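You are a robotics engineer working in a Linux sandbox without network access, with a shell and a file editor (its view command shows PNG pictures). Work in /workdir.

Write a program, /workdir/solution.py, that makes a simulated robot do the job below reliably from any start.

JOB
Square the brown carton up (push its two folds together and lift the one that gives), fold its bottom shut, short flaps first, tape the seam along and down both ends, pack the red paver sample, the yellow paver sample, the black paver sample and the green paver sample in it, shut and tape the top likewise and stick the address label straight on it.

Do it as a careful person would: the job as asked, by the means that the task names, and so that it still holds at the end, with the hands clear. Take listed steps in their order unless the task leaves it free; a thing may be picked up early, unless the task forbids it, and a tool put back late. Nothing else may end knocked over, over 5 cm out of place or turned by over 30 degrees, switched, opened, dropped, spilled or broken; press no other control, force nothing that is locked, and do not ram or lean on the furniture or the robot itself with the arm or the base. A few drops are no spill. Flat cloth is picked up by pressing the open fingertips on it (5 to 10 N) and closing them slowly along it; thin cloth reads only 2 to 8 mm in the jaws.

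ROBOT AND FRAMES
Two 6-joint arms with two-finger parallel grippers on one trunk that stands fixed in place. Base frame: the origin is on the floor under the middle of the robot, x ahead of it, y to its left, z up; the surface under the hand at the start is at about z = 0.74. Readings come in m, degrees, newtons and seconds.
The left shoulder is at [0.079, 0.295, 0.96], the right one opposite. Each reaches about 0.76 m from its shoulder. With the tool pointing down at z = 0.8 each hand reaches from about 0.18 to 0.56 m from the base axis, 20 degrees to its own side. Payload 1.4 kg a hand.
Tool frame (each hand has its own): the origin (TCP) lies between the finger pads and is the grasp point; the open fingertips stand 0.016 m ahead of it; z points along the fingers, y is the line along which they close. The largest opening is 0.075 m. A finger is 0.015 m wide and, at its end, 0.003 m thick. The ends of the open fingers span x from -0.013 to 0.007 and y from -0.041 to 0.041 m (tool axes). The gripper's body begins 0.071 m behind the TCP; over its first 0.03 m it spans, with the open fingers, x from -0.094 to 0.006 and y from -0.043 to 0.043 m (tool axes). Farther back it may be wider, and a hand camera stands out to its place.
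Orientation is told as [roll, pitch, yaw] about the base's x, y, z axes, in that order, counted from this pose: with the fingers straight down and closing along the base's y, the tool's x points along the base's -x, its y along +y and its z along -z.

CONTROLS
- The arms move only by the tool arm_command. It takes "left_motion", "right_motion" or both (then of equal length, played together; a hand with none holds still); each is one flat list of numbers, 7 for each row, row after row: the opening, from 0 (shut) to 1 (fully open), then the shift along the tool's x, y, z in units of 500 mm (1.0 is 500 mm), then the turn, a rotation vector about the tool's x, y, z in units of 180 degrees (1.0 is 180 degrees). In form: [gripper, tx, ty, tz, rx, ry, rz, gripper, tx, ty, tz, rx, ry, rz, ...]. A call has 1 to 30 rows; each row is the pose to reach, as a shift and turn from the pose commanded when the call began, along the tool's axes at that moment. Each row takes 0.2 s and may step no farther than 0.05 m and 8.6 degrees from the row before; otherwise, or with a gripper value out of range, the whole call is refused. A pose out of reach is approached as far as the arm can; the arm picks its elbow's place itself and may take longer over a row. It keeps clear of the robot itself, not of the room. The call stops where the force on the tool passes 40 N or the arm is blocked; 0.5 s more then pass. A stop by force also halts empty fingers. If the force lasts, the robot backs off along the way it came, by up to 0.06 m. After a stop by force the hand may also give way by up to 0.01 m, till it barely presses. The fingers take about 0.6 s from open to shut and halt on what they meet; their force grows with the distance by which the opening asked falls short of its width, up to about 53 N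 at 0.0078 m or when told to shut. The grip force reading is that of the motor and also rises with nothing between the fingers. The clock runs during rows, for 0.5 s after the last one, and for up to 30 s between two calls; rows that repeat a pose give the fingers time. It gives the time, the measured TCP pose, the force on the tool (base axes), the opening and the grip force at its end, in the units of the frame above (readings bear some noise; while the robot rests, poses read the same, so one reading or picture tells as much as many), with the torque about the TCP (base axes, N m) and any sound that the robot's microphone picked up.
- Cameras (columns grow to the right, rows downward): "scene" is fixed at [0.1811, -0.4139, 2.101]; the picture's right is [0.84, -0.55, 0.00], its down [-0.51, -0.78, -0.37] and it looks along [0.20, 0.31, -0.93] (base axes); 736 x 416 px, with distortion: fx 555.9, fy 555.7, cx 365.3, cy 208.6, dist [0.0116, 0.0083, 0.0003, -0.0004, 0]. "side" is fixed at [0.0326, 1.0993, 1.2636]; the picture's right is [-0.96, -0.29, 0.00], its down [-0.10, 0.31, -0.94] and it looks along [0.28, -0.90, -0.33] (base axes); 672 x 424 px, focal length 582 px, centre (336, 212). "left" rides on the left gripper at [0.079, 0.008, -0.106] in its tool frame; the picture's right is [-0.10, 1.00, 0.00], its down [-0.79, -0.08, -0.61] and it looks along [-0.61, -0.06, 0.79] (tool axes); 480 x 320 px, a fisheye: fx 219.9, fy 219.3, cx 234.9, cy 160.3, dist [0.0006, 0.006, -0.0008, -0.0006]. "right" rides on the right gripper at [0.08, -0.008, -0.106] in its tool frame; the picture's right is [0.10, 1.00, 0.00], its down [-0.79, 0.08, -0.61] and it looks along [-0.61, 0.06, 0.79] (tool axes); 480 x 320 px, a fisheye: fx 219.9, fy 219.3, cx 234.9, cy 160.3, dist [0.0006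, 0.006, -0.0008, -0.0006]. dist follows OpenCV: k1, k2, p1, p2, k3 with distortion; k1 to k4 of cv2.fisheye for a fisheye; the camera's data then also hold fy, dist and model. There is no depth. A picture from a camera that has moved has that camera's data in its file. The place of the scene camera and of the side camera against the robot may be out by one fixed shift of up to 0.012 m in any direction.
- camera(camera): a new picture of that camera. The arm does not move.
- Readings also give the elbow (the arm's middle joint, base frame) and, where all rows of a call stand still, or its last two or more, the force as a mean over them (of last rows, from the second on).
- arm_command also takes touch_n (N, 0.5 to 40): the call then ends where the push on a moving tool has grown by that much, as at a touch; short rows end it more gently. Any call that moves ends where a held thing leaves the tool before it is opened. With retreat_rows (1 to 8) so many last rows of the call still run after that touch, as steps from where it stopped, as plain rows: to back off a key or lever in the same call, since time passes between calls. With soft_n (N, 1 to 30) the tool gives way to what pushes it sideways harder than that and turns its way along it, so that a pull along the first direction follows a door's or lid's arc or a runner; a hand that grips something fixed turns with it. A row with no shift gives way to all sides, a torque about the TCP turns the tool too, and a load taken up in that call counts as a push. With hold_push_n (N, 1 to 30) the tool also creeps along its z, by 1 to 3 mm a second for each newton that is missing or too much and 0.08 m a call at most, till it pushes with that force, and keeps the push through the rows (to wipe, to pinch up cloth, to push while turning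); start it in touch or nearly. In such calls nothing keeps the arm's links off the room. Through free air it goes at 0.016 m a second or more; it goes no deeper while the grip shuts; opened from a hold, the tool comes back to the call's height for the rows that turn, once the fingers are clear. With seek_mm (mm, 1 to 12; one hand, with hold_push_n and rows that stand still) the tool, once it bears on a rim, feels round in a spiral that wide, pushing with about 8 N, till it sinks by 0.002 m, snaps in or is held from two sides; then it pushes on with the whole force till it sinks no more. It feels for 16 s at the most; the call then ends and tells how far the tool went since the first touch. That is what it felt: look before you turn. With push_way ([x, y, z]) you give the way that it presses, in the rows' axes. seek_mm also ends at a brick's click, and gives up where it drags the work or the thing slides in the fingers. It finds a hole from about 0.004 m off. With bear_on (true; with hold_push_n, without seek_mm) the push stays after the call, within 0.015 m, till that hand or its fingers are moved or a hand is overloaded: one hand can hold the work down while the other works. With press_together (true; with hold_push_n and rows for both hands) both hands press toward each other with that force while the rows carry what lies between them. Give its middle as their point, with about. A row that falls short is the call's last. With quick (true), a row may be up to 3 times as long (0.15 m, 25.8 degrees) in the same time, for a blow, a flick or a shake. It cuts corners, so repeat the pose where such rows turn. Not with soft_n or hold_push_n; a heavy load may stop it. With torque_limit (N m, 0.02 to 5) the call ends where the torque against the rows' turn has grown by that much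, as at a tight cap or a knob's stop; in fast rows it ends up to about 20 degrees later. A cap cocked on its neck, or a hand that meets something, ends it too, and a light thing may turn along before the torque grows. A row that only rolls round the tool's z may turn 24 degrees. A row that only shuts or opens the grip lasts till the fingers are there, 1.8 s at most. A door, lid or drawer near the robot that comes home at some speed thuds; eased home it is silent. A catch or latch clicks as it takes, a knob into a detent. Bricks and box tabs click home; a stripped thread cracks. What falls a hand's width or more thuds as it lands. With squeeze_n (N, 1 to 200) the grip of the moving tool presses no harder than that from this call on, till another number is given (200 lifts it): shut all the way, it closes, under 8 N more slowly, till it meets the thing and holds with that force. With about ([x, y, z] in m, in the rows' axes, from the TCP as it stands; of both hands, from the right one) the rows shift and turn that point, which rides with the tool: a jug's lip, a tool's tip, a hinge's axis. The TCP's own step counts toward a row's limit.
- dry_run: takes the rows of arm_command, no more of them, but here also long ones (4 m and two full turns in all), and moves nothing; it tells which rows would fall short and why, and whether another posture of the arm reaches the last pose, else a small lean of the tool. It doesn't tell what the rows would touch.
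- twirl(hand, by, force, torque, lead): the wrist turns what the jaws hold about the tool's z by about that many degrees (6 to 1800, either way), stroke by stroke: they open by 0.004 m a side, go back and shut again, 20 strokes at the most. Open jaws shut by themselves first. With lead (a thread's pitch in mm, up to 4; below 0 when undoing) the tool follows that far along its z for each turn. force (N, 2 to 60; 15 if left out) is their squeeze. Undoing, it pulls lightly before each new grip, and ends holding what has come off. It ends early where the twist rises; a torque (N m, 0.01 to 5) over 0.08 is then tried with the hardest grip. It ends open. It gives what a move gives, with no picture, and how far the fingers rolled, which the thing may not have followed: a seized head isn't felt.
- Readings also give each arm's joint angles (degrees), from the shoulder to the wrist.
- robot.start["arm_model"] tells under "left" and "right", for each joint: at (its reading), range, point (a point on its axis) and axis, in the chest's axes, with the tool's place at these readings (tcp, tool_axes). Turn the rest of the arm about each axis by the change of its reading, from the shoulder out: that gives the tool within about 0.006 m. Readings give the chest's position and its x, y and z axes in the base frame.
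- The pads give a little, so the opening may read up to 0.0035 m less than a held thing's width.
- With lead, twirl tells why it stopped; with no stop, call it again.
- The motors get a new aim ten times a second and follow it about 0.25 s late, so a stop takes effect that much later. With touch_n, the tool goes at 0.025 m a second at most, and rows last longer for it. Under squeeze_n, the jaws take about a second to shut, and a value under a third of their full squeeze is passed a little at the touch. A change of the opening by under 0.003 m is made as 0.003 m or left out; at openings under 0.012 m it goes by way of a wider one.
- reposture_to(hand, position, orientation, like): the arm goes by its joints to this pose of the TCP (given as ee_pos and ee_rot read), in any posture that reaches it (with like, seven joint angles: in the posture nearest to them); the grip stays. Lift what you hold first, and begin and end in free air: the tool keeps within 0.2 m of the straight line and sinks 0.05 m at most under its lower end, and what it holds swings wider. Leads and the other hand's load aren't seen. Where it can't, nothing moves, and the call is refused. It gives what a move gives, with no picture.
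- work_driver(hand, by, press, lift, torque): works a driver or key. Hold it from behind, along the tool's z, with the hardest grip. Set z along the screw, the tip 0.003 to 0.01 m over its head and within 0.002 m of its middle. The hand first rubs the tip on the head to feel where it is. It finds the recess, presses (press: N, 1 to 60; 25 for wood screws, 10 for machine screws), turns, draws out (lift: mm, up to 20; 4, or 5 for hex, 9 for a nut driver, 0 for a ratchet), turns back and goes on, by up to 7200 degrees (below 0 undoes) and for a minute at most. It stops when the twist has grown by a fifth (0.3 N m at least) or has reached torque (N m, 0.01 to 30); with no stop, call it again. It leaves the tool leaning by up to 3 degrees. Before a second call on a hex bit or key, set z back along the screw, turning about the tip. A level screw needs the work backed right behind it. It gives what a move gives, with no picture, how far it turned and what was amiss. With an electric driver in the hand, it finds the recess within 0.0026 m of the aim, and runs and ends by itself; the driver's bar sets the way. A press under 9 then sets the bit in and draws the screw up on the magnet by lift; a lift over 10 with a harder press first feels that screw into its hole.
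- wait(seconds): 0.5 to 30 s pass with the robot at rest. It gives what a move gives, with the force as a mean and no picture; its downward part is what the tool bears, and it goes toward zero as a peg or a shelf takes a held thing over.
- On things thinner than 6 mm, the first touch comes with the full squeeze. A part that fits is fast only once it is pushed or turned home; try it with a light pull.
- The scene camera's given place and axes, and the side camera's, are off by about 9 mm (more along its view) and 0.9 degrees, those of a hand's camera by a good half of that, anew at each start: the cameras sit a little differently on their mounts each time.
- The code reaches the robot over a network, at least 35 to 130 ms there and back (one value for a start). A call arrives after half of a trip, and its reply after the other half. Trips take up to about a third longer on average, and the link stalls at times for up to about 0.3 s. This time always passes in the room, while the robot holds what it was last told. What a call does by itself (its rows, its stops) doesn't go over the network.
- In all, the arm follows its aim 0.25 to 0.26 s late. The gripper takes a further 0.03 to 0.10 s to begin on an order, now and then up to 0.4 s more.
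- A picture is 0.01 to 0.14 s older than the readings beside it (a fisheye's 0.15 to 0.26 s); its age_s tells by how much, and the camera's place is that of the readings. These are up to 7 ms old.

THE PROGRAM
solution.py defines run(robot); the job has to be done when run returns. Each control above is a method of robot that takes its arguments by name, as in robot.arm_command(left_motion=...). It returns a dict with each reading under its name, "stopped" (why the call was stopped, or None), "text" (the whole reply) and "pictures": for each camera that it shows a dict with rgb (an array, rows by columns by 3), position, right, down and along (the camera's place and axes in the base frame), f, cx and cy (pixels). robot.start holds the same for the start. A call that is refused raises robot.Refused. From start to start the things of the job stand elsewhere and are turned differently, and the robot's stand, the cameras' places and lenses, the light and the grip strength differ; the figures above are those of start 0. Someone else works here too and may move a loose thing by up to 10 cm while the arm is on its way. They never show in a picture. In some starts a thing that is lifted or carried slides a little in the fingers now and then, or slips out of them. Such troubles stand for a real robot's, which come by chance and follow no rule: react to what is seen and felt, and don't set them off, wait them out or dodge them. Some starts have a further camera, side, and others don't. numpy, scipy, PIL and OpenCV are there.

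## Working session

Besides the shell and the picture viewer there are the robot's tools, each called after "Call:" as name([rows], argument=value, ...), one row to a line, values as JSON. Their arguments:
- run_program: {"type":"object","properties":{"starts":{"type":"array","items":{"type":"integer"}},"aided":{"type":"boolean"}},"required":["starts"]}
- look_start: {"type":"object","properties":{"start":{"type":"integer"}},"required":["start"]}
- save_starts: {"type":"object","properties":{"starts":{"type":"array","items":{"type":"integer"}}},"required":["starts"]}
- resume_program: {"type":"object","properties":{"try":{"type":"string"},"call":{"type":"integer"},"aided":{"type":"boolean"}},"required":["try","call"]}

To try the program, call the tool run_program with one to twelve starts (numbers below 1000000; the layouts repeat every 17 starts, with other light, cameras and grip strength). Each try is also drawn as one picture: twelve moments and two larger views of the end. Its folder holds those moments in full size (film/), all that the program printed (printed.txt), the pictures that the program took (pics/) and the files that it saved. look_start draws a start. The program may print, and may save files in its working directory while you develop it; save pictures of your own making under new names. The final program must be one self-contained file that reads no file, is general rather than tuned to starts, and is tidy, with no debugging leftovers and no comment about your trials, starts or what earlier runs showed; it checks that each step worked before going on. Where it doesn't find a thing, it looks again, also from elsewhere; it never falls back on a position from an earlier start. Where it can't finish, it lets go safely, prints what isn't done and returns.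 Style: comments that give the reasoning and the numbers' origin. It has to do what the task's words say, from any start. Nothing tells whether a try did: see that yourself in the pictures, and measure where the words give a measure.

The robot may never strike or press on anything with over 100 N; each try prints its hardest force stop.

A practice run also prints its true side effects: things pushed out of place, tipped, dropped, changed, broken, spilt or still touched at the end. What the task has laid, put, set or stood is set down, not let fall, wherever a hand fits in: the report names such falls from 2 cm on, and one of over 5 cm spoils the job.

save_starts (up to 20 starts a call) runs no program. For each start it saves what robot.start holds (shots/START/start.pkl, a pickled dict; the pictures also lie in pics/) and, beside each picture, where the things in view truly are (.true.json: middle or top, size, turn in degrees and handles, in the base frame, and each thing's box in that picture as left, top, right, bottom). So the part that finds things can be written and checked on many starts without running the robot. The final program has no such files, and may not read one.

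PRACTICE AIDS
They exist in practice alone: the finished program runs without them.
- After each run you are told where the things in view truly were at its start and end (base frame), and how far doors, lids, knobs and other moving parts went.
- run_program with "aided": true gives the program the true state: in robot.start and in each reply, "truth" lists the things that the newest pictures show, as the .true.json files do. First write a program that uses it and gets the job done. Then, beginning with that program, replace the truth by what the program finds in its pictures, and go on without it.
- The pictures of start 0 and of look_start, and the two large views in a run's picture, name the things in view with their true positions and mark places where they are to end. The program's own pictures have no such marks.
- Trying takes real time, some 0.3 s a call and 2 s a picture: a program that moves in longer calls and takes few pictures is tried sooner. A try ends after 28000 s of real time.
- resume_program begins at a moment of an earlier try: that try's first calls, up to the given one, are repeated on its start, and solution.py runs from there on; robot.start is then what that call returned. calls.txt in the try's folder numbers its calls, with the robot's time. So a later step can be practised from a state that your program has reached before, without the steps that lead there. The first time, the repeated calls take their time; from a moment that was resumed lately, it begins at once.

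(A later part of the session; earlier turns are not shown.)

View /workdir/v/a.png

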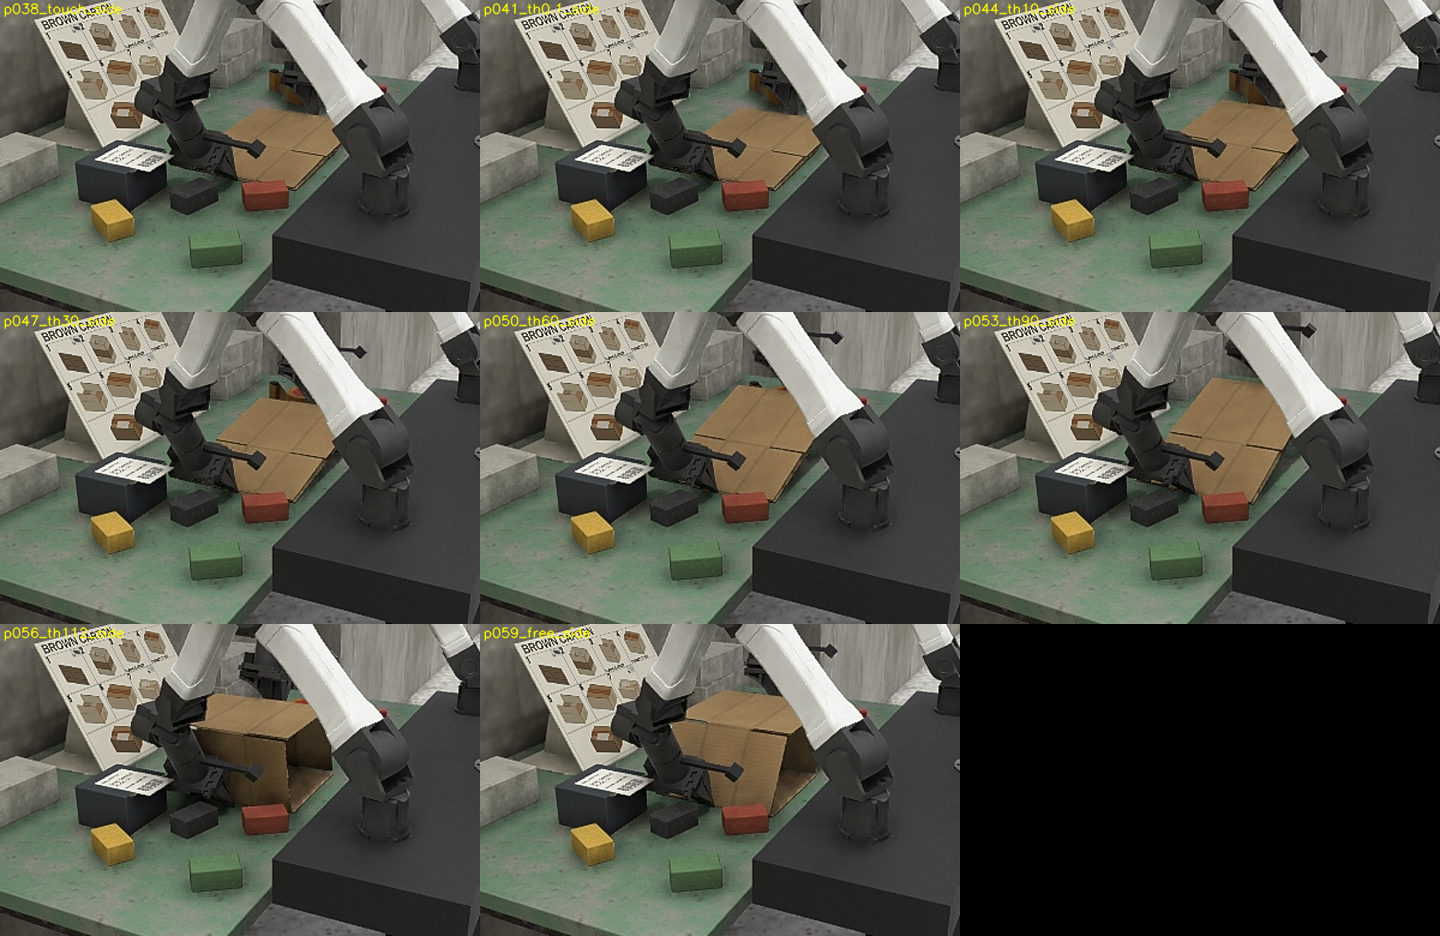

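```bash
cd /workdir; ls; ls dev runs; cat dev/kin.py dev/cam.py
```

```text
dev
pics
runs
shots
solution.py
start0
v
dev:
__pycache__
an_c.py
an_f.py
an_g.py
an_j.py
an_k.py
an_kp.py
an_o.py
an_r.py
calib.py
calposes.py
cam.py
core.py
dbg.py
design.py
kin.py
lib0.py
mont.py
reg.py

runs:
002_start2
003_start2
003_start5
004_start15
004_start2
004_start5
005_start0
005_start1
005_start12
005_start13
005_start16
005_start3
005_start7
005_start9
006_start9
007_start9
import numpy as np
from scipy.spatial.transform import Rotation as Rot

X, Y, Z = np.eye(3)
DOWN = np.diag([-1.0, 1.0, -1.0])   # tool axes at roll = pitch = yaw = 0


def vec(*a):
    return np.array(a, float)


def unit(v):
    return np.asarray(v, float) / np.linalg.norm(v)


def rot(axis, deg):
    x, y, z = unit(axis)
    K = np.array([[0, -z, y], [z, 0, -x], [-y, x, 0]])
    a = np.radians(deg)
    return np.eye(3) + np.sin(a) * K + (1 - np.cos(a)) * K @ K


def rotvec(R):
    return Rot.from_matrix(R).as_rotvec()


def from_rotvec(w):
    return Rot.from_rotvec(w).as_matrix()


def rpy_to_R(rpy):
    return Rot.from_euler('xyz', rpy, degrees=True).as_matrix() @ DOWN


def R_to_rpy(R):
    return Rot.from_matrix(R @ DOWN).as_euler('xyz', degrees=True)


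def wrap(deg, period=360.0):
    return (deg + period / 2) % period - period / 2


class Pose:
    def __init__(self, p=(0, 0, 0), R=np.eye(3)):
        self.p, self.R = np.array(p, float), np.array(R, float)

    def __matmul__(self, o):
        if isinstance(o, Pose):
            return Pose(self.p + self.R @ o.p, self.R @ o.R)
        return np.asarray(o, float) @ self.R.T + self.p

    def inv(self):
        return Pose(-self.R.T @ self.p, self.R.T)

    def shifted(self, *d):
        return Pose(self.p + np.ravel(d), self.R)

    def along(self, *d):
        return Pose(self.p + self.R @ np.ravel(d), self.R)

    def turned(self, axis, deg, about=None):
        R = rot(axis, deg)
        c = self.p if about is None else np.asarray(about, float)
        return Pose(c + R @ (self.p - c), R @ self.R)

    def toward(self, o, t):
        return Pose(self.p + t * (o.p - self.p), from_rotvec(t * rotvec(o.R @ self.R.T)) @ self.R)

    def gap(self, o):
        return np.linalg.norm(o.p - self.p), np.degrees(np.linalg.norm(rotvec(o.R @ self.R.T)))

    def __repr__(self):
        return '(%.4f %.4f %.4f | %.1f %.1f %.1f)' % (*self.p, *R_to_rpy(self.R))


class Kinematics:
    """Closed-form model of one arm; the lengths are those of robot.start['arm_model']."""
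    SHOULDER, UPPER, FORE, FORE_UP, WRIST, HAND, HAND_X = 0.02, 0.264, 0.245, 0.06, 0.074, 0.1663, 0.044
    LOW = vec(-148, -88, 2, -88, 2, -118)
    HIGH = vec(173, 118, 175, 88, 178, 118)

    def __init__(self, side):
        self.s = -1.0 if side == 'left' else 1.0    # the left arm's readings are mirrored
        self.base = vec(0.06, -0.3 * self.s, 0.96)

    def frames(self, q):
        """Tool pose, and a point and the axis of every joint."""
        s = self.s
        R1 = rot(Z, s * q[0])
        R2 = R1 @ rot(Y, q[1])
        R3 = R2 @ rot(Y, q[2] - 90)
        R4 = R3 @ rot(Y, q[3])
        R5 = R4 @ rot(Z, -s * (q[4] - 90))
        R6 = R5 @ rot(X, s * q[5]) @ rot(Y, 90)
        p2 = self.base + R1[:, 0] * self.SHOULDER
        p3 = p2 + R2[:, 2] * self.UPPER
        p4 = p3 + R3 @ vec(self.FORE, 0, self.FORE_UP)
        p5 = p4 + R4[:, 0] * self.WRIST
        tool = Pose(p5 + R6 @ vec(self.HAND_X, 0, self.HAND), R6)
        return tool, np.array([self.base, p2, p3, p4, p5, p5]), np.array([s * Z, R1[:, 1], R1[:, 1], R1[:, 1], -s * R4[:, 2], s * R5[:, 0]])

    def forward(self, q):
        return self.frames(q)[0]

    def jacobian(self, q):
        tool, points, axes = self.frames(q)
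        return np.vstack([np.cross(axes, tool.p - points).T, axes.T])

    def inverse(self, T):
        """Joint angles (elbow up), or None where the wrist is out of reach; limits are not applied."""
        s = self.s
        w = T @ vec(-self.HAND_X, 0, -self.HAND) - self.base
        a1 = np.degrees(np.arctan2(w[1], w[0]))
        R1 = rot(Z, a1)
        z = R1.T @ T.R[:, 2]
        a5 = np.degrees(np.arcsin(np.clip(z[1], -1, 1)))
        pitch = np.degrees(np.arctan2(-z[2], z[0]))
        pitch = wrap(pitch - 45) + 45
        R5 = R1 @ rot(Y, pitch) @ rot(Z, a5)
        y = R5.T @ T.R[:, 1]
        a6 = np.degrees(np.arctan2(y[2], y[1]))
        r = np.hypot(w[0], w[1]) - self.SHOULDER - self.WRIST * np.cos(np.radians(pitch))
        h = w[2] + self.WRIST * np.sin(np.radians(pitch))
        fore = np.hypot(self.FORE, self.FORE_UP)
        d = np.hypot(r, h)
        c = (d * d - self.UPPER ** 2 - fore ** 2) / (2 * self.UPPER * fore)
        if abs(c) > 1:
            return None
        bend = np.arccos(c)
        q2 = np.degrees(np.arctan2(r, h) - np.arctan2(fore * np.sin(bend), self.UPPER + fore * c))
        q3 = np.degrees(bend + np.arctan2(self.FORE_UP, self.FORE))
        return vec(s * a1, q2, q3, pitch + 90 - q2 - q3, 90 - s * a5, s * a6)

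    def margin(self, T):
        """Degrees to the nearest joint limit or to the stretched elbow (below 0: out of reach)."""
        q = self.inverse(T)
        if q is None:
            return -99.0
        return min((q - self.LOW).min(), (self.HIGH - q).min(), q[2] - 22)
import cv2
from kin import *

TABLE = 0.74


class Picture:
    """A picture with its lens and its pose (x right, y down, z along the view)."""

    def __init__(self, d):
        self.rgb = np.asarray(d['rgb'])
        self.f = vec(d['f'], d.get('fy', d['f']))
        self.c = vec(d['cx'], d['cy'])
        self.fisheye = d.get('model') == 'fisheye'
        self.dist = np.asarray(d.get('dist', np.zeros(5)), float)
        axes = Rot.from_matrix(np.column_stack([d['right'], d['down'], d['along']])).as_matrix()
        self.pose = Pose(d['position'], axes)
        self.size = self.rgb.shape[1::-1]

    def lens(self, P):
        """Pixels of points given in the camera's own frame."""
        x, y, z = P[..., 0], P[..., 1], P[..., 2]
        k = self.dist
        if self.fisheye:
            r = np.hypot(x, y) + 1e-12
            a = np.arctan2(r, z)
            a2 = a * a
            s = a * (1 + a2 * (k[0] + a2 * (k[1] + a2 * (k[2] + a2 * k[3])))) / r
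            u, v = x * s, y * s
        else:
            z = np.maximum(z, 1e-3)
            x, y = x / z, y / z
            r2 = np.minimum(x * x + y * y, 1.5)
            s = 1 + r2 * (k[0] + r2 * (k[1] + r2 * k[4]))
            u = x * s + 2 * k[2] * x * y + k[3] * (r2 + 2 * x * x)
            v = y * s + k[2] * (r2 + 2 * y * y) + 2 * k[3] * x * y
        return np.stack([u, v], -1) * self.f + self.c

    def project(self, P, pose=None):
        pose = pose or self.pose
        return self.lens((np.asarray(P, float) - pose.p) @ pose.R)

    def local_rays(self, uv):
        uv = np.asarray(uv, float)
        want = (uv - self.c) / self.f
        n = want.copy()
        for _ in range(5):
            if self.fisheye:
                a = np.linalg.norm(n, axis=-1, keepdims=True) + 1e-12
                d = np.concatenate([n * np.sin(a) / a, np.cos(a)], -1)
            else:
                d = np.concatenate([n, np.ones_like(n[..., :1])], -1)
            n = n + want - (self.lens(d) - self.c) / self.f
        return d / np.linalg.norm(d, axis=-1, keepdims=True)

    def on_level(self, uv, z, pose=None):
        pose = pose or self.pose
        d = self.local_rays(uv) @ pose.R.T
        return pose.p + d * ((z - pose.p[2]) / d[..., 2])[..., None]

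    def sample(self, image, P, pose=None):
        uv = self.project(P, pose).astype(np.float32)
        return cv2.remap(image, uv[..., 0], uv[..., 1], cv2.INTER_LINEAR)


class Grid:
    """A map of the table: rows run along base x, columns along base y."""

    def __init__(self, step=0.002, x=(0.15, 0.90), y=(-0.80, 0.55)):
        self.step, self.origin = step, vec(x[0], y[0])
        self.xy = np.stack(np.meshgrid(np.arange(*x, step), np.arange(*y, step), indexing='ij'), -1)

    def points(self, z):
        return np.concatenate([self.xy, np.full(self.xy.shape[:2] + (1,), z)], -1)

    def world(self, rc, z):
        xy = self.origin + np.asarray(rc, float) * self.step
        return np.concatenate([xy, np.full(xy.shape[:-1] + (1,), z)], -1)

    def cell(self, P):
        return (np.asarray(P)[..., :2] - self.origin) / self.step
```

```bash
cd /workdir; cat dev/core.py
```

```text
from reg import *

PARK = vec(-75, 5, 90, 70, 90, 0)
SURVEY = {'left': [[-45, 12, 124, 49, 53, 52], [1, 39, 83, 58, 50, 63], [9, -11, 144, 18, 77, 111], [38, 5, 118, 35, 115, 50], [27, 22, 91, 52, 109, 26], [19, 42, 51, 81, 119, 41], [26, 12, 130, -9, 110, -83], [13, 34, 70, 73, 65, -105], [4, 44, 67, 78, 55, -88]],
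          'right': [[-47, 17, 116, 41, 49, 42], [0, 7, 128, 36, 51, 86], [36, 19, 78, 82, 117, 49], [24, 25, 73, 62, 104, 33], [12, 33, 63, 71, 59, -37], [41, 0, 136, 21, 124, -109], [20, 0, 141, -2, 95, -107], [0, 35, 70, 71, 60, -112], [-20, 34, 81, 80, 75, -102]]}
FLEX = vec(0, 0.05, 0.05, 0.27, 0.1, 0.1)
PLAY = vec(0.16, 0.07, 0.07, 0.07, 0.07, 0.07)
DRAG = vec(0.35, 0.7, 0.8, 1.4, 1.2, 1.3)
STIFF = vec(80, 80, 80, 10, 10, 10)
MARKS = np.array([[3.5, -40.1, 15.1], [3.5, 40.1, 15.1], [3.3, -62.3, -70.8], [4.0, 63.4, -63.2]]) / 1000


class Failed(Exception):
    pass


def weight_torque(kin, q, masses):
    T, P, A = kin.frames(q)
    tau = np.zeros(6)
    for j, m, c in masses(T, P):
        d = c - P[:j + 1]
        tau[:j + 1] += 9.81 * m * (A[:j + 1, 1] * d[:, 0] - A[:j + 1, 0] * d[:, 1])
    return tau


def link_masses(T, P):
    return ((1, 1.2, (P[1] + P[2]) / 2), (2, 0.9, (P[2] + P[3]) / 2), (3, 0.45, (P[3] + P[4]) / 2),
            (4, 0.4, P[4]), (5, 0.7, T @ vec(-0.044, 0, -0.09)))


def steps(a, b, v=0.2, w=35):
    d, ang = a.gap(b)
    n = int(max(d / (v * 0.2), ang / (w * 0.2))) + 1
    return [a.toward(b, (i + 1) / n) for i in range(n)]


def through(start, poses, v=0.2, w=35):
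    out = []
    for T in poses:
        out += steps(out[-1] if out else start, T, v, w)
    return out


class Arm:
    def __init__(self, side, reading):
        self.side, self.kin = side, Kinematics(side)
        self.offset, self.base, self.mount = np.zeros(6), Pose(), None
        self.opening = 1.0
        self.load = (0.0, vec(0, 0, 0))
        self.bias, self.lead = np.zeros(6), np.zeros(6)
        self.read(reading)
        self.cmd = self.motor
        self.goal = self.at

    def read(self, r):
        s = self.side
        if s + '_ee_pos' in r:
            self.motor = Pose(r[s + '_ee_pos'], rpy_to_R(r[s + '_ee_rot']))
            q = self.kin.inverse(self.motor)
            rough = np.array(r[s + '_joint angles'])[[0, 1, 3, 4, 5, 6]]
            self.q = rough if q is None or np.abs(q - rough).max() > 0.3 else (q + rough) / 2
            self.force, self.torque = np.array(r[s + '_ft_force']), np.array(r[s + '_ft_torque'])
            self.width, self.squeeze = r[s + '_grip_width'], r[s + '_grasp_force']

    def load_torque(self, q):
        return weight_torque(self.kin, q, lambda T, P: [(5, self.load[0], T @ self.load[1])])

    def bend(self, q):
        return self.offset + FLEX * (weight_torque(self.kin, q, link_masses) + self.load_torque(q))

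    def pose_of(self, q):
        return self.base @ self.kin.forward(q + self.bend(q))

    @property
    def at(self):
        return self.pose_of(self.q)

    def joints_for(self, T):
        q = self.kin.inverse(self.base.inv() @ T)
        return None if q is None else q - self.bend(q)

    def margin(self, T):
        q = self.kin.inverse(self.base.inv() @ T)
        if q is None:
            return -99.0
        q = q - self.offset
        return min((q - self.kin.LOW).min(), (self.kin.HIGH - q).min(), q[2] - 22)

    def line(self, *poses, v=0.2, w=35):
        return through(self.goal, poses, v, w)

    def swing(self, T, v=0.2, w=35, start=None):
        q0, q1 = self.joints_for(start or self.goal), self.joints_for(T)
        if q1 is None:
            raise Failed('the %s hand cannot reach %s' % (self.side, T))
        P = [self.pose_of(q0 + (q1 - q0) * t) for t in np.linspace(0, 1, 9)]
        d, ang = np.max([a.gap(b) for a, b in zip(P, P[1:])], 0) * 8
        n = int(max(d / (v * 0.2), ang / (w * 0.2))) + 1
        return [self.pose_of(q0 + (q1 - q0) * (i + 1) / n) for i in range(n)]

    def motor_rows(self, path, rest):
        """Poses to command so that the hand truly follows the path."""
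        last = self.joints_for(self.goal)
        rows = []
        for T in path + [path[-1]] * rest:
            q = self.joints_for(T)
            if q is None:
                raise Failed('the %s hand cannot reach %s' % (self.side, T))
            if last is not None:
                self.lead = np.clip(self.lead + 3 * (q - last), -DRAG, DRAG)
            if rest and len(rows) == len(path) + rest - 1:
                self.lead = np.zeros(6)
            last = q
            q = q + self.lead + self.bias - np.degrees(self.load_torque(q) / STIFF)
            q = np.clip(q, np.maximum(self.kin.LOW + 0.3, [-999, -999, 17, -999, -999, -999]), self.kin.HIGH - 0.3)
            rows.append(self.kin.forward(q))
        return rows


class Rig:
    def __init__(self, robot):
        self.robot = robot
        self.left, self.right = Arm('left', robot.start), Arm('right', robot.start)
        self.arms = (self.left, self.right)
        self.scene_pose = None

    def call(self, name, **kw):
        r = getattr(self.robot, name)(**kw)
        for a in self.arms:
            a.read(r)
        return r

    def move(self, paths, rest=2, **kw):
        n = max(len(p) for p in paths.values())
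        rows = {a: a.motor_rows(list(p) + [p[-1]] * (n - len(p)), rest) for a, p in paths.items()}
        # split any row that steps farther than the controller allows
        fine = {a: [] for a in rows}
        for i in range(n + rest):
            before = {a: fine[a][-1] if fine[a] else a.cmd for a in rows}
            d, ang = np.max([before[a].gap(rows[a][i]) for a in rows], 0)
            k = int(max(d / 0.048, ang / 8.3)) + 1
            for a in rows:
                fine[a] += [before[a].toward(rows[a][i], (j + 1) / k) for j in range(k)]
        total = len(next(iter(fine.values())))
        size = -(-total // -(-total // 30))
        for i in range(0, total, size):
            motion = {}
            for a, p in fine.items():
                D = [a.cmd.inv() @ T for T in p[i:i + size]]
                motion[a.side + '_motion'] = [float(x) for T in D for x in (a.opening, *(T.p / 0.5), *(rotvec(T.R) / np.pi))]
            r = self.call('arm_command', **motion, **kw)
            if r['stopped']:
                for a in fine:
                    a.cmd, a.goal, a.lead = a.motor, a.at, np.zeros(6)
                return r['stopped']
            for a, p in fine.items():
                a.cmd = p[i:i + size][-1]
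        for a, p in paths.items():
            a.goal = p[-1]

    def go(self, arm, *poses, v=0.2, w=35, **kw):
        return self.move({arm: arm.line(*poses, v=v, w=w)}, **kw)

    def jump(self, arm, T, **kw):
        return self.move({arm: arm.swing(T)}, **kw)

    def grip(self, arm, opening, rows=3, **kw):
        arm.opening = opening
        return self.move({arm: [arm.goal] * rows}, rest=0, **kw)

    def trim(self, *arms, tol=0.0015, tries=2):
        """Take out what friction and load left between the goal and the hand (free air only)."""
        for _ in range(tries):
            off = [a for a in arms if a.at.gap(a.goal)[0] > tol or a.at.gap(a.goal)[1] > 1.0]
            if not off:
                return
            for a in off:
                e = a.joints_for(a.goal) - a.q
                a.lead = np.clip(4 * e, -DRAG, DRAG)
                a.bias += e - np.clip(e, -DRAG, DRAG)
            self.move({a: [a.goal] * 2 for a in off})

    def resync(self, arm):
        T = arm.kin.forward(arm.joints_for(arm.goal) - np.degrees(arm.load_torque(arm.q) / STIFF))
        self.call('reposture_to', hand=arm.side, position=[float(x) for x in T.p], orientation=[float(x) for x in R_to_rpy(T.R)])
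        arm.cmd, arm.bias, arm.lead = T, np.zeros(6), np.zeros(6)

    def look(self, camera):
        p = Picture(self.call('camera', camera=camera)['pictures'][camera])
        for a in self.arms:
            if a.side == camera:
                p.q, p.lag = a.q, np.tanh((a.q - a.kin.inverse(a.cmd)) / 0.3)
                if a.mount is None:
                    a.mount = a.motor.inv() @ p.pose
                p.pose = a.pose_of(a.q + PLAY * p.lag) @ a.mount
        if camera == 'scene' and self.scene_pose:
            p.pose = self.scene_pose
        return p

    def park(self, *arms):
        self.move({a: a.swing(a.pose_of(PARK)) for a in arms or self.arms})


def finger_marks(pictures):
    """Pixels of the two fingertips and the fingers' two outer corners; the hand stays put in its own pictures."""
    g = np.percentile(np.array([p.rgb.max(-1) for p in pictures], np.float32), 85, axis=0)
    g = cv2.resize(g.astype(np.float32), None, fx=4, fy=4, interpolation=cv2.INTER_CUBIC)
    dark, light = np.median(g[1080:1200, 760:1160]), np.median(g[200:400, 500:1400])
    n, lab = cv2.connectedComponents((g < 0.55 * dark + 0.45 * light).astype(np.uint8))
    hand = lab == np.bincount(lab[1080:1200, 760:1160].ravel(), minlength=n)[1:].argmax() + 1
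    v, u = np.nonzero(hand[:1100])
    marks = []
    for side, dv, du in ((-1, 1, 0), (1, 1, 0), (-1, 0, 1), (1, 0, 1)):
        half = (u - 940) * side > 0
        s = (-dv * v + du * side * u)[half]
        top = s > s.max() - 4
        marks.append((u[half][top].mean(), v[half][top].mean()))
    return (np.array(marks) + 0.5) / 4 - 0.5


def level_hit(T, rays, z=TABLE):
    d = rays @ T.R.T
    return (T.p + d * ((z - T.p[2]) / d[:, 2])[:, None])[:, :2]


def calibrate(rig, scene, shots):
    """Fit the scene camera's pose and each arm's joint zeros, base and camera mount to the pictures."""
    grid = Grid()
    ref = texture(scene, grid)[0]
    given = scene.pose
    mounts = {a: a.mount for a in rig.arms}
    marks = {a: shots[a][0].local_rays(finger_marks(shots[a])) for a in rig.arms}
    spread = np.r_[[0.009] * 3, [0.012] * 3, np.tile(np.r_[0.008, 0.015, 0.015, [0.04] * 3, [0.006] * 3, [0.008] * 3, 0.012, 0.012, 0.006, 0.004, 0.006], 2)]

    def apply(z):
        x = z * spread
        for a, y in zip(rig.arms, (x[6:23], x[23:])):
            a.offset, a.mount = np.degrees(y[:6]), nudged(mounts[a], y[6:12])
            a.base = Pose().turned(X, np.degrees(y[15]), a.kin.base).turned(Y, np.degrees(y[16]) - 0.5, a.kin.base).shifted(y[12:15])
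        return nudged(given, x[:6])

    def camera_pose(a, p):
        return a.pose_of(p.q + PLAY * p.lag) @ a.mount

    def misses(z):
        S = apply(z)
        return [level_hit(camera_pose(a, p), rays) - level_hit(S, seen) for a, p, rays, seen in pairs]

    def residual(z):
        out = [m.ravel() / 0.006 for m in misses(z)]
        for a in rig.arms:
            d = a.mount.inv() @ (MARKS if a is rig.right else MARKS[[1, 0, 3, 2]] * [1, -1, 1])
            out.append((d / np.linalg.norm(d, axis=1)[:, None] - marks[a]).ravel() / 0.002)
        return np.concatenate(out + [z])

    z = np.zeros(len(spread))
    for final in (False, True):
        scene.pose = apply(z)
        ref = texture(scene, grid)[0]
        pairs = []
        for a in rig.arms:
            for p in shots[a]:
                found = locate(p, ref, grid, camera_pose(a, p), final)
                if found and len(found[1]) >= 20:
                    pick = np.random.default_rng(0).permutation(len(found[1]))[:60]
                    pairs.append((a, p, p.local_rays(found[1][pick]), scene.local_rays(scene.project(found[2][pick]))))
        for _ in range(3):
            z = least_squares(residual, z, max_nfev=4, loss='soft_l1', f_scale=2.0).x
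            rms = np.array([np.sqrt((m ** 2).mean()) for m in misses(z)])
            if rms.max() < 0.003:
                break
            pairs.pop(rms.argmax())
    rig.scene_pose = scene.pose = apply(z)
    for a in rig.arms:
        a.goal = a.pose_of(a.kin.inverse(a.cmd))
        for p in shots[a]:
            p.pose = camera_pose(a, p)
    return [sum(p[0] is a for p in pairs) for a in rig.arms], rms


def survey(rig):
    rig.park()
    for a in rig.arms:
        rig.resync(a)
    scene = rig.look('scene')
    shots = {a: [] for a in rig.arms}
    for i in range(9):
        rig.move({a: a.swing(a.pose_of(vec(*SURVEY[a.side][i]))) for a in rig.arms})
        for a in rig.arms:
            shots[a].append(rig.look(a.side))
    rig.park()
    return scene, shots, calibrate(rig, scene, shots)
```

```bash
cd /workdir; cat dev/reg.py dev/dbg.py dev/mont.py solution.py
```

```text
from cam import *
from scipy.optimize import least_squares


def blur(a, s):
    return cv2.GaussianBlur(a, (0, 0), s)


def disc(r):
    return cv2.getStructuringElement(cv2.MORPH_ELLIPSE, (2 * r + 1, 2 * r + 1))


def erode(m, r):
    return cv2.erode(m.astype(np.uint8), disc(r)) > 0


def dilate(m, r):
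    return cv2.dilate(m.astype(np.uint8), disc(r)) > 0


def log_colour(rgb):
    """Log brightness, green against magenta, and red against blue: a colour cast only shifts them."""
    L = np.log(rgb.astype(np.float32) + 6)
    return np.stack([L.mean(-1), L[..., 1] - (L[..., 0] + L[..., 2]) / 2, L[..., 0] - L[..., 2]], -1)


def table_mask(C):
    """Where a map shows the bare table: its green paint and the grey patches worn into it."""
    S = blur(C, 1.0)
    green = (S[..., 1] > 0.11) & (S[..., 0] > 3.9) & (np.abs(S[..., 2]) < 0.45)
    if green.sum() < 300:
        return green
    L, g, rb = np.median(S[green], 0)
    near = blur(green.astype(np.float32), 12) > 0.08
    ok = (np.abs(S[..., 0] - L) < 0.33) & (S[..., 1] > g - 0.27) & (S[..., 1] < g + 0.12) & (np.abs(S[..., 2] - rb - 0.04) < 0.17)
    ok = cv2.morphologyEx((ok & near).astype(np.uint8), cv2.MORPH_CLOSE, disc(2))
    return erode(ok, 3)


def texture(picture, grid, pose=None):
    pose = pose or picture.pose
    P = grid.points(TABLE)
    C = log_colour(picture.sample(picture.rgb, P, pose))
    mask = table_mask(C)
    rise = pose.p[2] - TABLE
    if picture.fisheye:
        mask &= np.linalg.norm(P[..., :2] - pose.p[:2], axis=-1) < 1.6 * rise
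    w = mask.astype(np.float32)
    F = []
    for k, fine, coarse in ((0, 0.9, 4.0), (1, 1.3, 7.0)):
        d = blur(C[..., k] * w, fine) / (blur(w, fine) + 1e-6) - blur(C[..., k] * w, coarse) / (blur(w, coarse) + 1e-6)
        s = d[mask].std() if mask.any() else 1.0
        F.append(np.clip(d / s, -3, 3) * w)
    return np.stack(F, -1), mask


def match_patches(F, mask, ref, half, reach, stride):
    """Cells of F and the cells of ref that look like them."""
    out = []
    n = half + reach
    ref = cv2.copyMakeBorder(ref, n, n, n, n, cv2.BORDER_CONSTANT)
    for r in range(half, F.shape[0] - half, stride):
        for c in range(half, F.shape[1] - half, stride):
            m = mask[r - half:r + half + 1, c - half:c + half + 1]
            if m.mean() < 0.5:
                continue
            t = F[r - half:r + half + 1, c - half:c + half + 1]
            s = cv2.matchTemplate(ref[r:r + 2 * n + 1, c:c + 2 * n + 1], t, cv2.TM_CCORR)
            e = cv2.matchTemplate((ref[r:r + 2 * n + 1, c:c + 2 * n + 1] ** 2).sum(-1), m.astype(np.float32), cv2.TM_CCORR)
            s = s / np.sqrt((t * t).sum() * np.maximum(e, m.sum() * 0.8))
            i, j = np.unravel_index(s.argmax(), s.shape)
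            if s[i, j] < 0.3 or not (0 < i < 2 * reach and 0 < j < 2 * reach):
                continue
            di = (s[i + 1, j] - s[i - 1, j]) / (4 * s[i, j] - 2 * s[i + 1, j] - 2 * s[i - 1, j])
            dj = (s[i, j + 1] - s[i, j - 1]) / (4 * s[i, j] - 2 * s[i, j + 1] - 2 * s[i, j - 1])
            mr, mc = np.argwhere(m).mean(0) - half
            out.append((r + mr, c + mc, r + mr + i + di - reach, c + mc + j + dj - reach, s[i, j]))
    return np.array(out).reshape(-1, 5)


def nudged(pose, x):
    return Pose(pose.p + x[:3], from_rotvec(x[3:6]) @ pose.R)


def locate(picture, ref, grid, guess=None, near=False):
    """True pose of a hand camera over the table map ref, and the pairs (pixel, table point) behind it."""
    guess = guess or picture.pose
    pose = guess
    for half, reach, stride, tol in ((12, 6, 12, 0.003), (12, 3, 10, 0.0018)) if near else ((16, 28, 14, 0.008), (12, 8, 12, 0.003)):
        F, mask = texture(picture, grid, pose)
        m = match_patches(F, mask, ref, half, reach, stride)
        if len(m) < 8:
            return None
        uv = picture.project(grid.world(m[:, :2], TABLE), pose)
        P = grid.world(m[:, 2:4], TABLE)
        keep = np.ones(len(m), bool)
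        if reach > 10:
            _, inl = cv2.estimateAffinePartial2D(m[:, :2].copy(), m[:, 2:4].copy(), ransacReprojThreshold=tol / grid.step)
            keep = inl.ravel() > 0
        rays = picture.local_rays(uv)

        def miss(x):
            T = nudged(guess, x)
            d = rays @ T.R.T
            return (T.p + d * ((TABLE - T.p[2]) / d[:, 2])[:, None] - P)[:, :2]
        x = np.r_[pose.p - guess.p, rotvec(pose.R @ guess.R.T)]
        x = least_squares(lambda x: np.r_[miss(x)[keep].ravel() / tol * 2, x[:3] / 0.03, x[3:] / 0.12], x, loss='cauchy', x_scale=0.01).x
        pose = nudged(guess, x)
        err = np.linalg.norm(miss(x), axis=1)
        keep = err < tol
    return pose, uv[keep], P[keep], len(m), np.median(err)
"""Development helpers: logging, picture saving, checkpoints."""
import pickle, time, os, traceback
import cv2, numpy as np
np.set_printoptions(precision=3, suppress=True, linewidth=200)
S = dict(n=0, t=0.0, truth=None, t0=time.time(), npic=0, tag='')
def say(*a):
    with open('log.txt', 'a') as f: print(f"[{S['n']}|{S['t']:.0f}]", *a, file=f)
class Spy:
    def __init__(self, robot):
        self._r = robot; self.start = robot.start; self.Refused = robot.Refused; S['truth'] = robot.start.get('truth')
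    def __getattr__(self, name):
        def f(**kw):
            r = getattr(self._r, name)(**kw); S['n'] += 1
            S['t'] = r.get('time_s', S['t']); S['truth'] = r.get('truth', S['truth']); S['last'] = r
            odd = [f'{k}: {v}' for k, v in r.items() if k not in ('text', 'truth', 'pictures', 'time_s', 'taken') and v and not any(w in k for w in ('_ee_', '_ft_', '_grip_w', '_grasp_f', 'joint', 'elbow', 'chest'))]
            if odd: say('ODD', name, odd)
            with open('trace.txt', 'a') as g: print(S['n'], name, {k: v for k, v in kw.items() if 'motion' not in k}, r['text'].replace('\n', '; '), file=g)
            for c, p in r.get('pictures', {}).items():
                n = f"p{S['n']:03d}_{S['tag']}_{c}"
                cv2.imwrite(n + '.png', p['rgb'][..., ::-1])
                pickle.dump(({k: v for k, v in p.items() if k != 'rgb'}, S['truth']), open(n + '.pk', 'wb'))
            return r
        return f
def snap(rig, tag, *cams):
    S['tag'] = tag
    out = [rig.look(c) for c in cams or ('scene', 'side')]
    S['tag'] = ''
    return out
def thing(name):
    t = [t for t in S['truth'] or [] if t['name'] == name]
    return t[0] if t else None
def angles():
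    return ' '.join(f"{''.join(w[0] for w in t['name'].split()[2:])if 'back b' not in t['name'] else 'Kbf'}={t['now']:.0f}".replace('btf', 'Ktf') for t in sorted(S['truth'] or [], key=lambda t: t['name'][-8:]) if 'now' in t)
def carton():
    t = thing('brown carton'); i = thing('brown carton inside')
    return f"carton {t and (t['centre'], t['yaw'], t['tilt'])} in {i and (i.get('top', i.get('centre')), i['yaw'])} | {angles()}"
def state(a):
    return f"{a.side[0]} at{a.at} err{((a.at.p - a.goal.p) * 1000).round(1)} {a.at.gap(a.goal)[1]:.1f}d F{a.force.round(0)} w{a.width * 1000:.1f}"
def checkpoint(name, obj):
    rig = obj if hasattr(obj, 'robot') else obj.rig
    r, rig.robot = rig.robot, None
    pickle.dump((S['n'], obj), open(f'ck_{name}.pkl', 'wb')); rig.robot = r
    say('checkpoint', name, 'call', S['n'], 'real', round(time.time() - S['t0']))
def restore(run, name, robot):
    S['n'], obj = pickle.load(open(f'/workdir/runs/{run}/ck_{name}.pkl', 'rb'))
    rig = obj if hasattr(obj, 'robot') else obj.rig
    rig.robot = robot
    return obj
def guarded(f):
    def run(robot):
        try: f(Spy(robot))
        except Exception: say(traceback.format_exc()); print(traceback.format_exc()[-600:])
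        say('end real', round(time.time() - S['t0']))
    return run
#!/usr/bin/env python3
"""mont.py out cols scale files... (file may be name:x0,y0,x1,y1)"""
import sys, cv2, numpy as np, os
out, cols, sc = sys.argv[1], int(sys.argv[2]), float(sys.argv[3])
ims = []
for f in sys.argv[4:]:
    n, _, c = f.partition(':')
    a = cv2.imread(n)
    if c:
        x0, y0, x1, y1 = map(int, c.split(',')); a = a[y0:y1, x0:x1]
    a = cv2.resize(a, None, fx=sc, fy=sc, interpolation=cv2.INTER_CUBIC if sc > 1 else cv2.INTER_AREA)
    cv2.putText(a, os.path.basename(n)[:-4], (3, 13), cv2.FONT_HERSHEY_SIMPLEX, 0.45, (0, 255, 255), 1, cv2.LINE_AA)
    ims.append(a)
H = max(i.shape[0] for i in ims); W = max(i.shape[1] for i in ims)
rows = -(-len(ims) // cols)
m = np.zeros((H * rows, W * cols, 3), np.uint8)
for j, i in enumerate(ims):
    m[(j // cols) * H:(j // cols) * H + i.shape[0], (j % cols) * W:(j % cols) * W + i.shape[1]] = i
cv2.imwrite(out, m)
import sys
sys.path.insert(0, '/workdir/dev')
from core import *
from dbg import *
TIP = vec(-0.003, 0, 0.014)
def tip_at(p, R): return Pose(np.asarray(p) - R @ TIP, R)
@guarded
def run(robot):
    rig = restore('006_start9', 'cal', robot); L, R = rig.arms
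    x, yl = 0.41, 0.085; yh = yl - 0.22; yr = yh - 0.15
    RL, RR = rot(X, -35) @ DOWN, rot(X, 22) @ DOWN
    L.opening = R.opening = 0
    l0, r0 = tip_at((x, yl + 0.015, 0.742), RL), tip_at((x, yr - 0.015, 0.742), RR)
    rig.move({L: L.swing(l0.shifted(0, 0, 0.14)), R: R.swing(r0.shifted(0, 0, 0.14))})
    rig.move({L: L.line(l0, v=0.1), R: R.line(r0, v=0.1)}); rig.trim(L, R); say(state(L), state(R))
    rig.move({L: L.line(l0.shifted(0, -0.016, 0), v=0.03), R: R.line(r0.shifted(0, 0.016, 0), v=0.03)}); say(state(L), state(R))
    snap(rig, 'touch', 'side', 'right'); say(carton())
    def rp(th):
        t = np.radians(th); drop = 0.03 * np.clip((th - 15) / 45, 0, 1)
        return tip_at((x, yh - 0.143 * np.cos(t), 0.742 + 0.146 * np.sin(t) - drop), RR)
    prev = 0
    for th in (0.1, 10, 30, 60, 90, 112):
        rig.move({L: [l0.shifted(0, -0.022, 0)], R: R.line(*[rp(t) for t in np.linspace(prev, th, 5)], v=0.06)}); prev = th
        snap(rig, f'th{th}', 'side', 'right'); say(th, state(L), state(R), carton())
    rig.move({R: R.line(R.goal.shifted(0, -0.12, 0.0), v=0.05)})
    snap(rig, 'free', 'side', 'right'); say(carton())
    rig.call('wait', seconds=10); snap(rig, 'free', 'right'); say(carton())
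    checkpoint('sq', rig)
```

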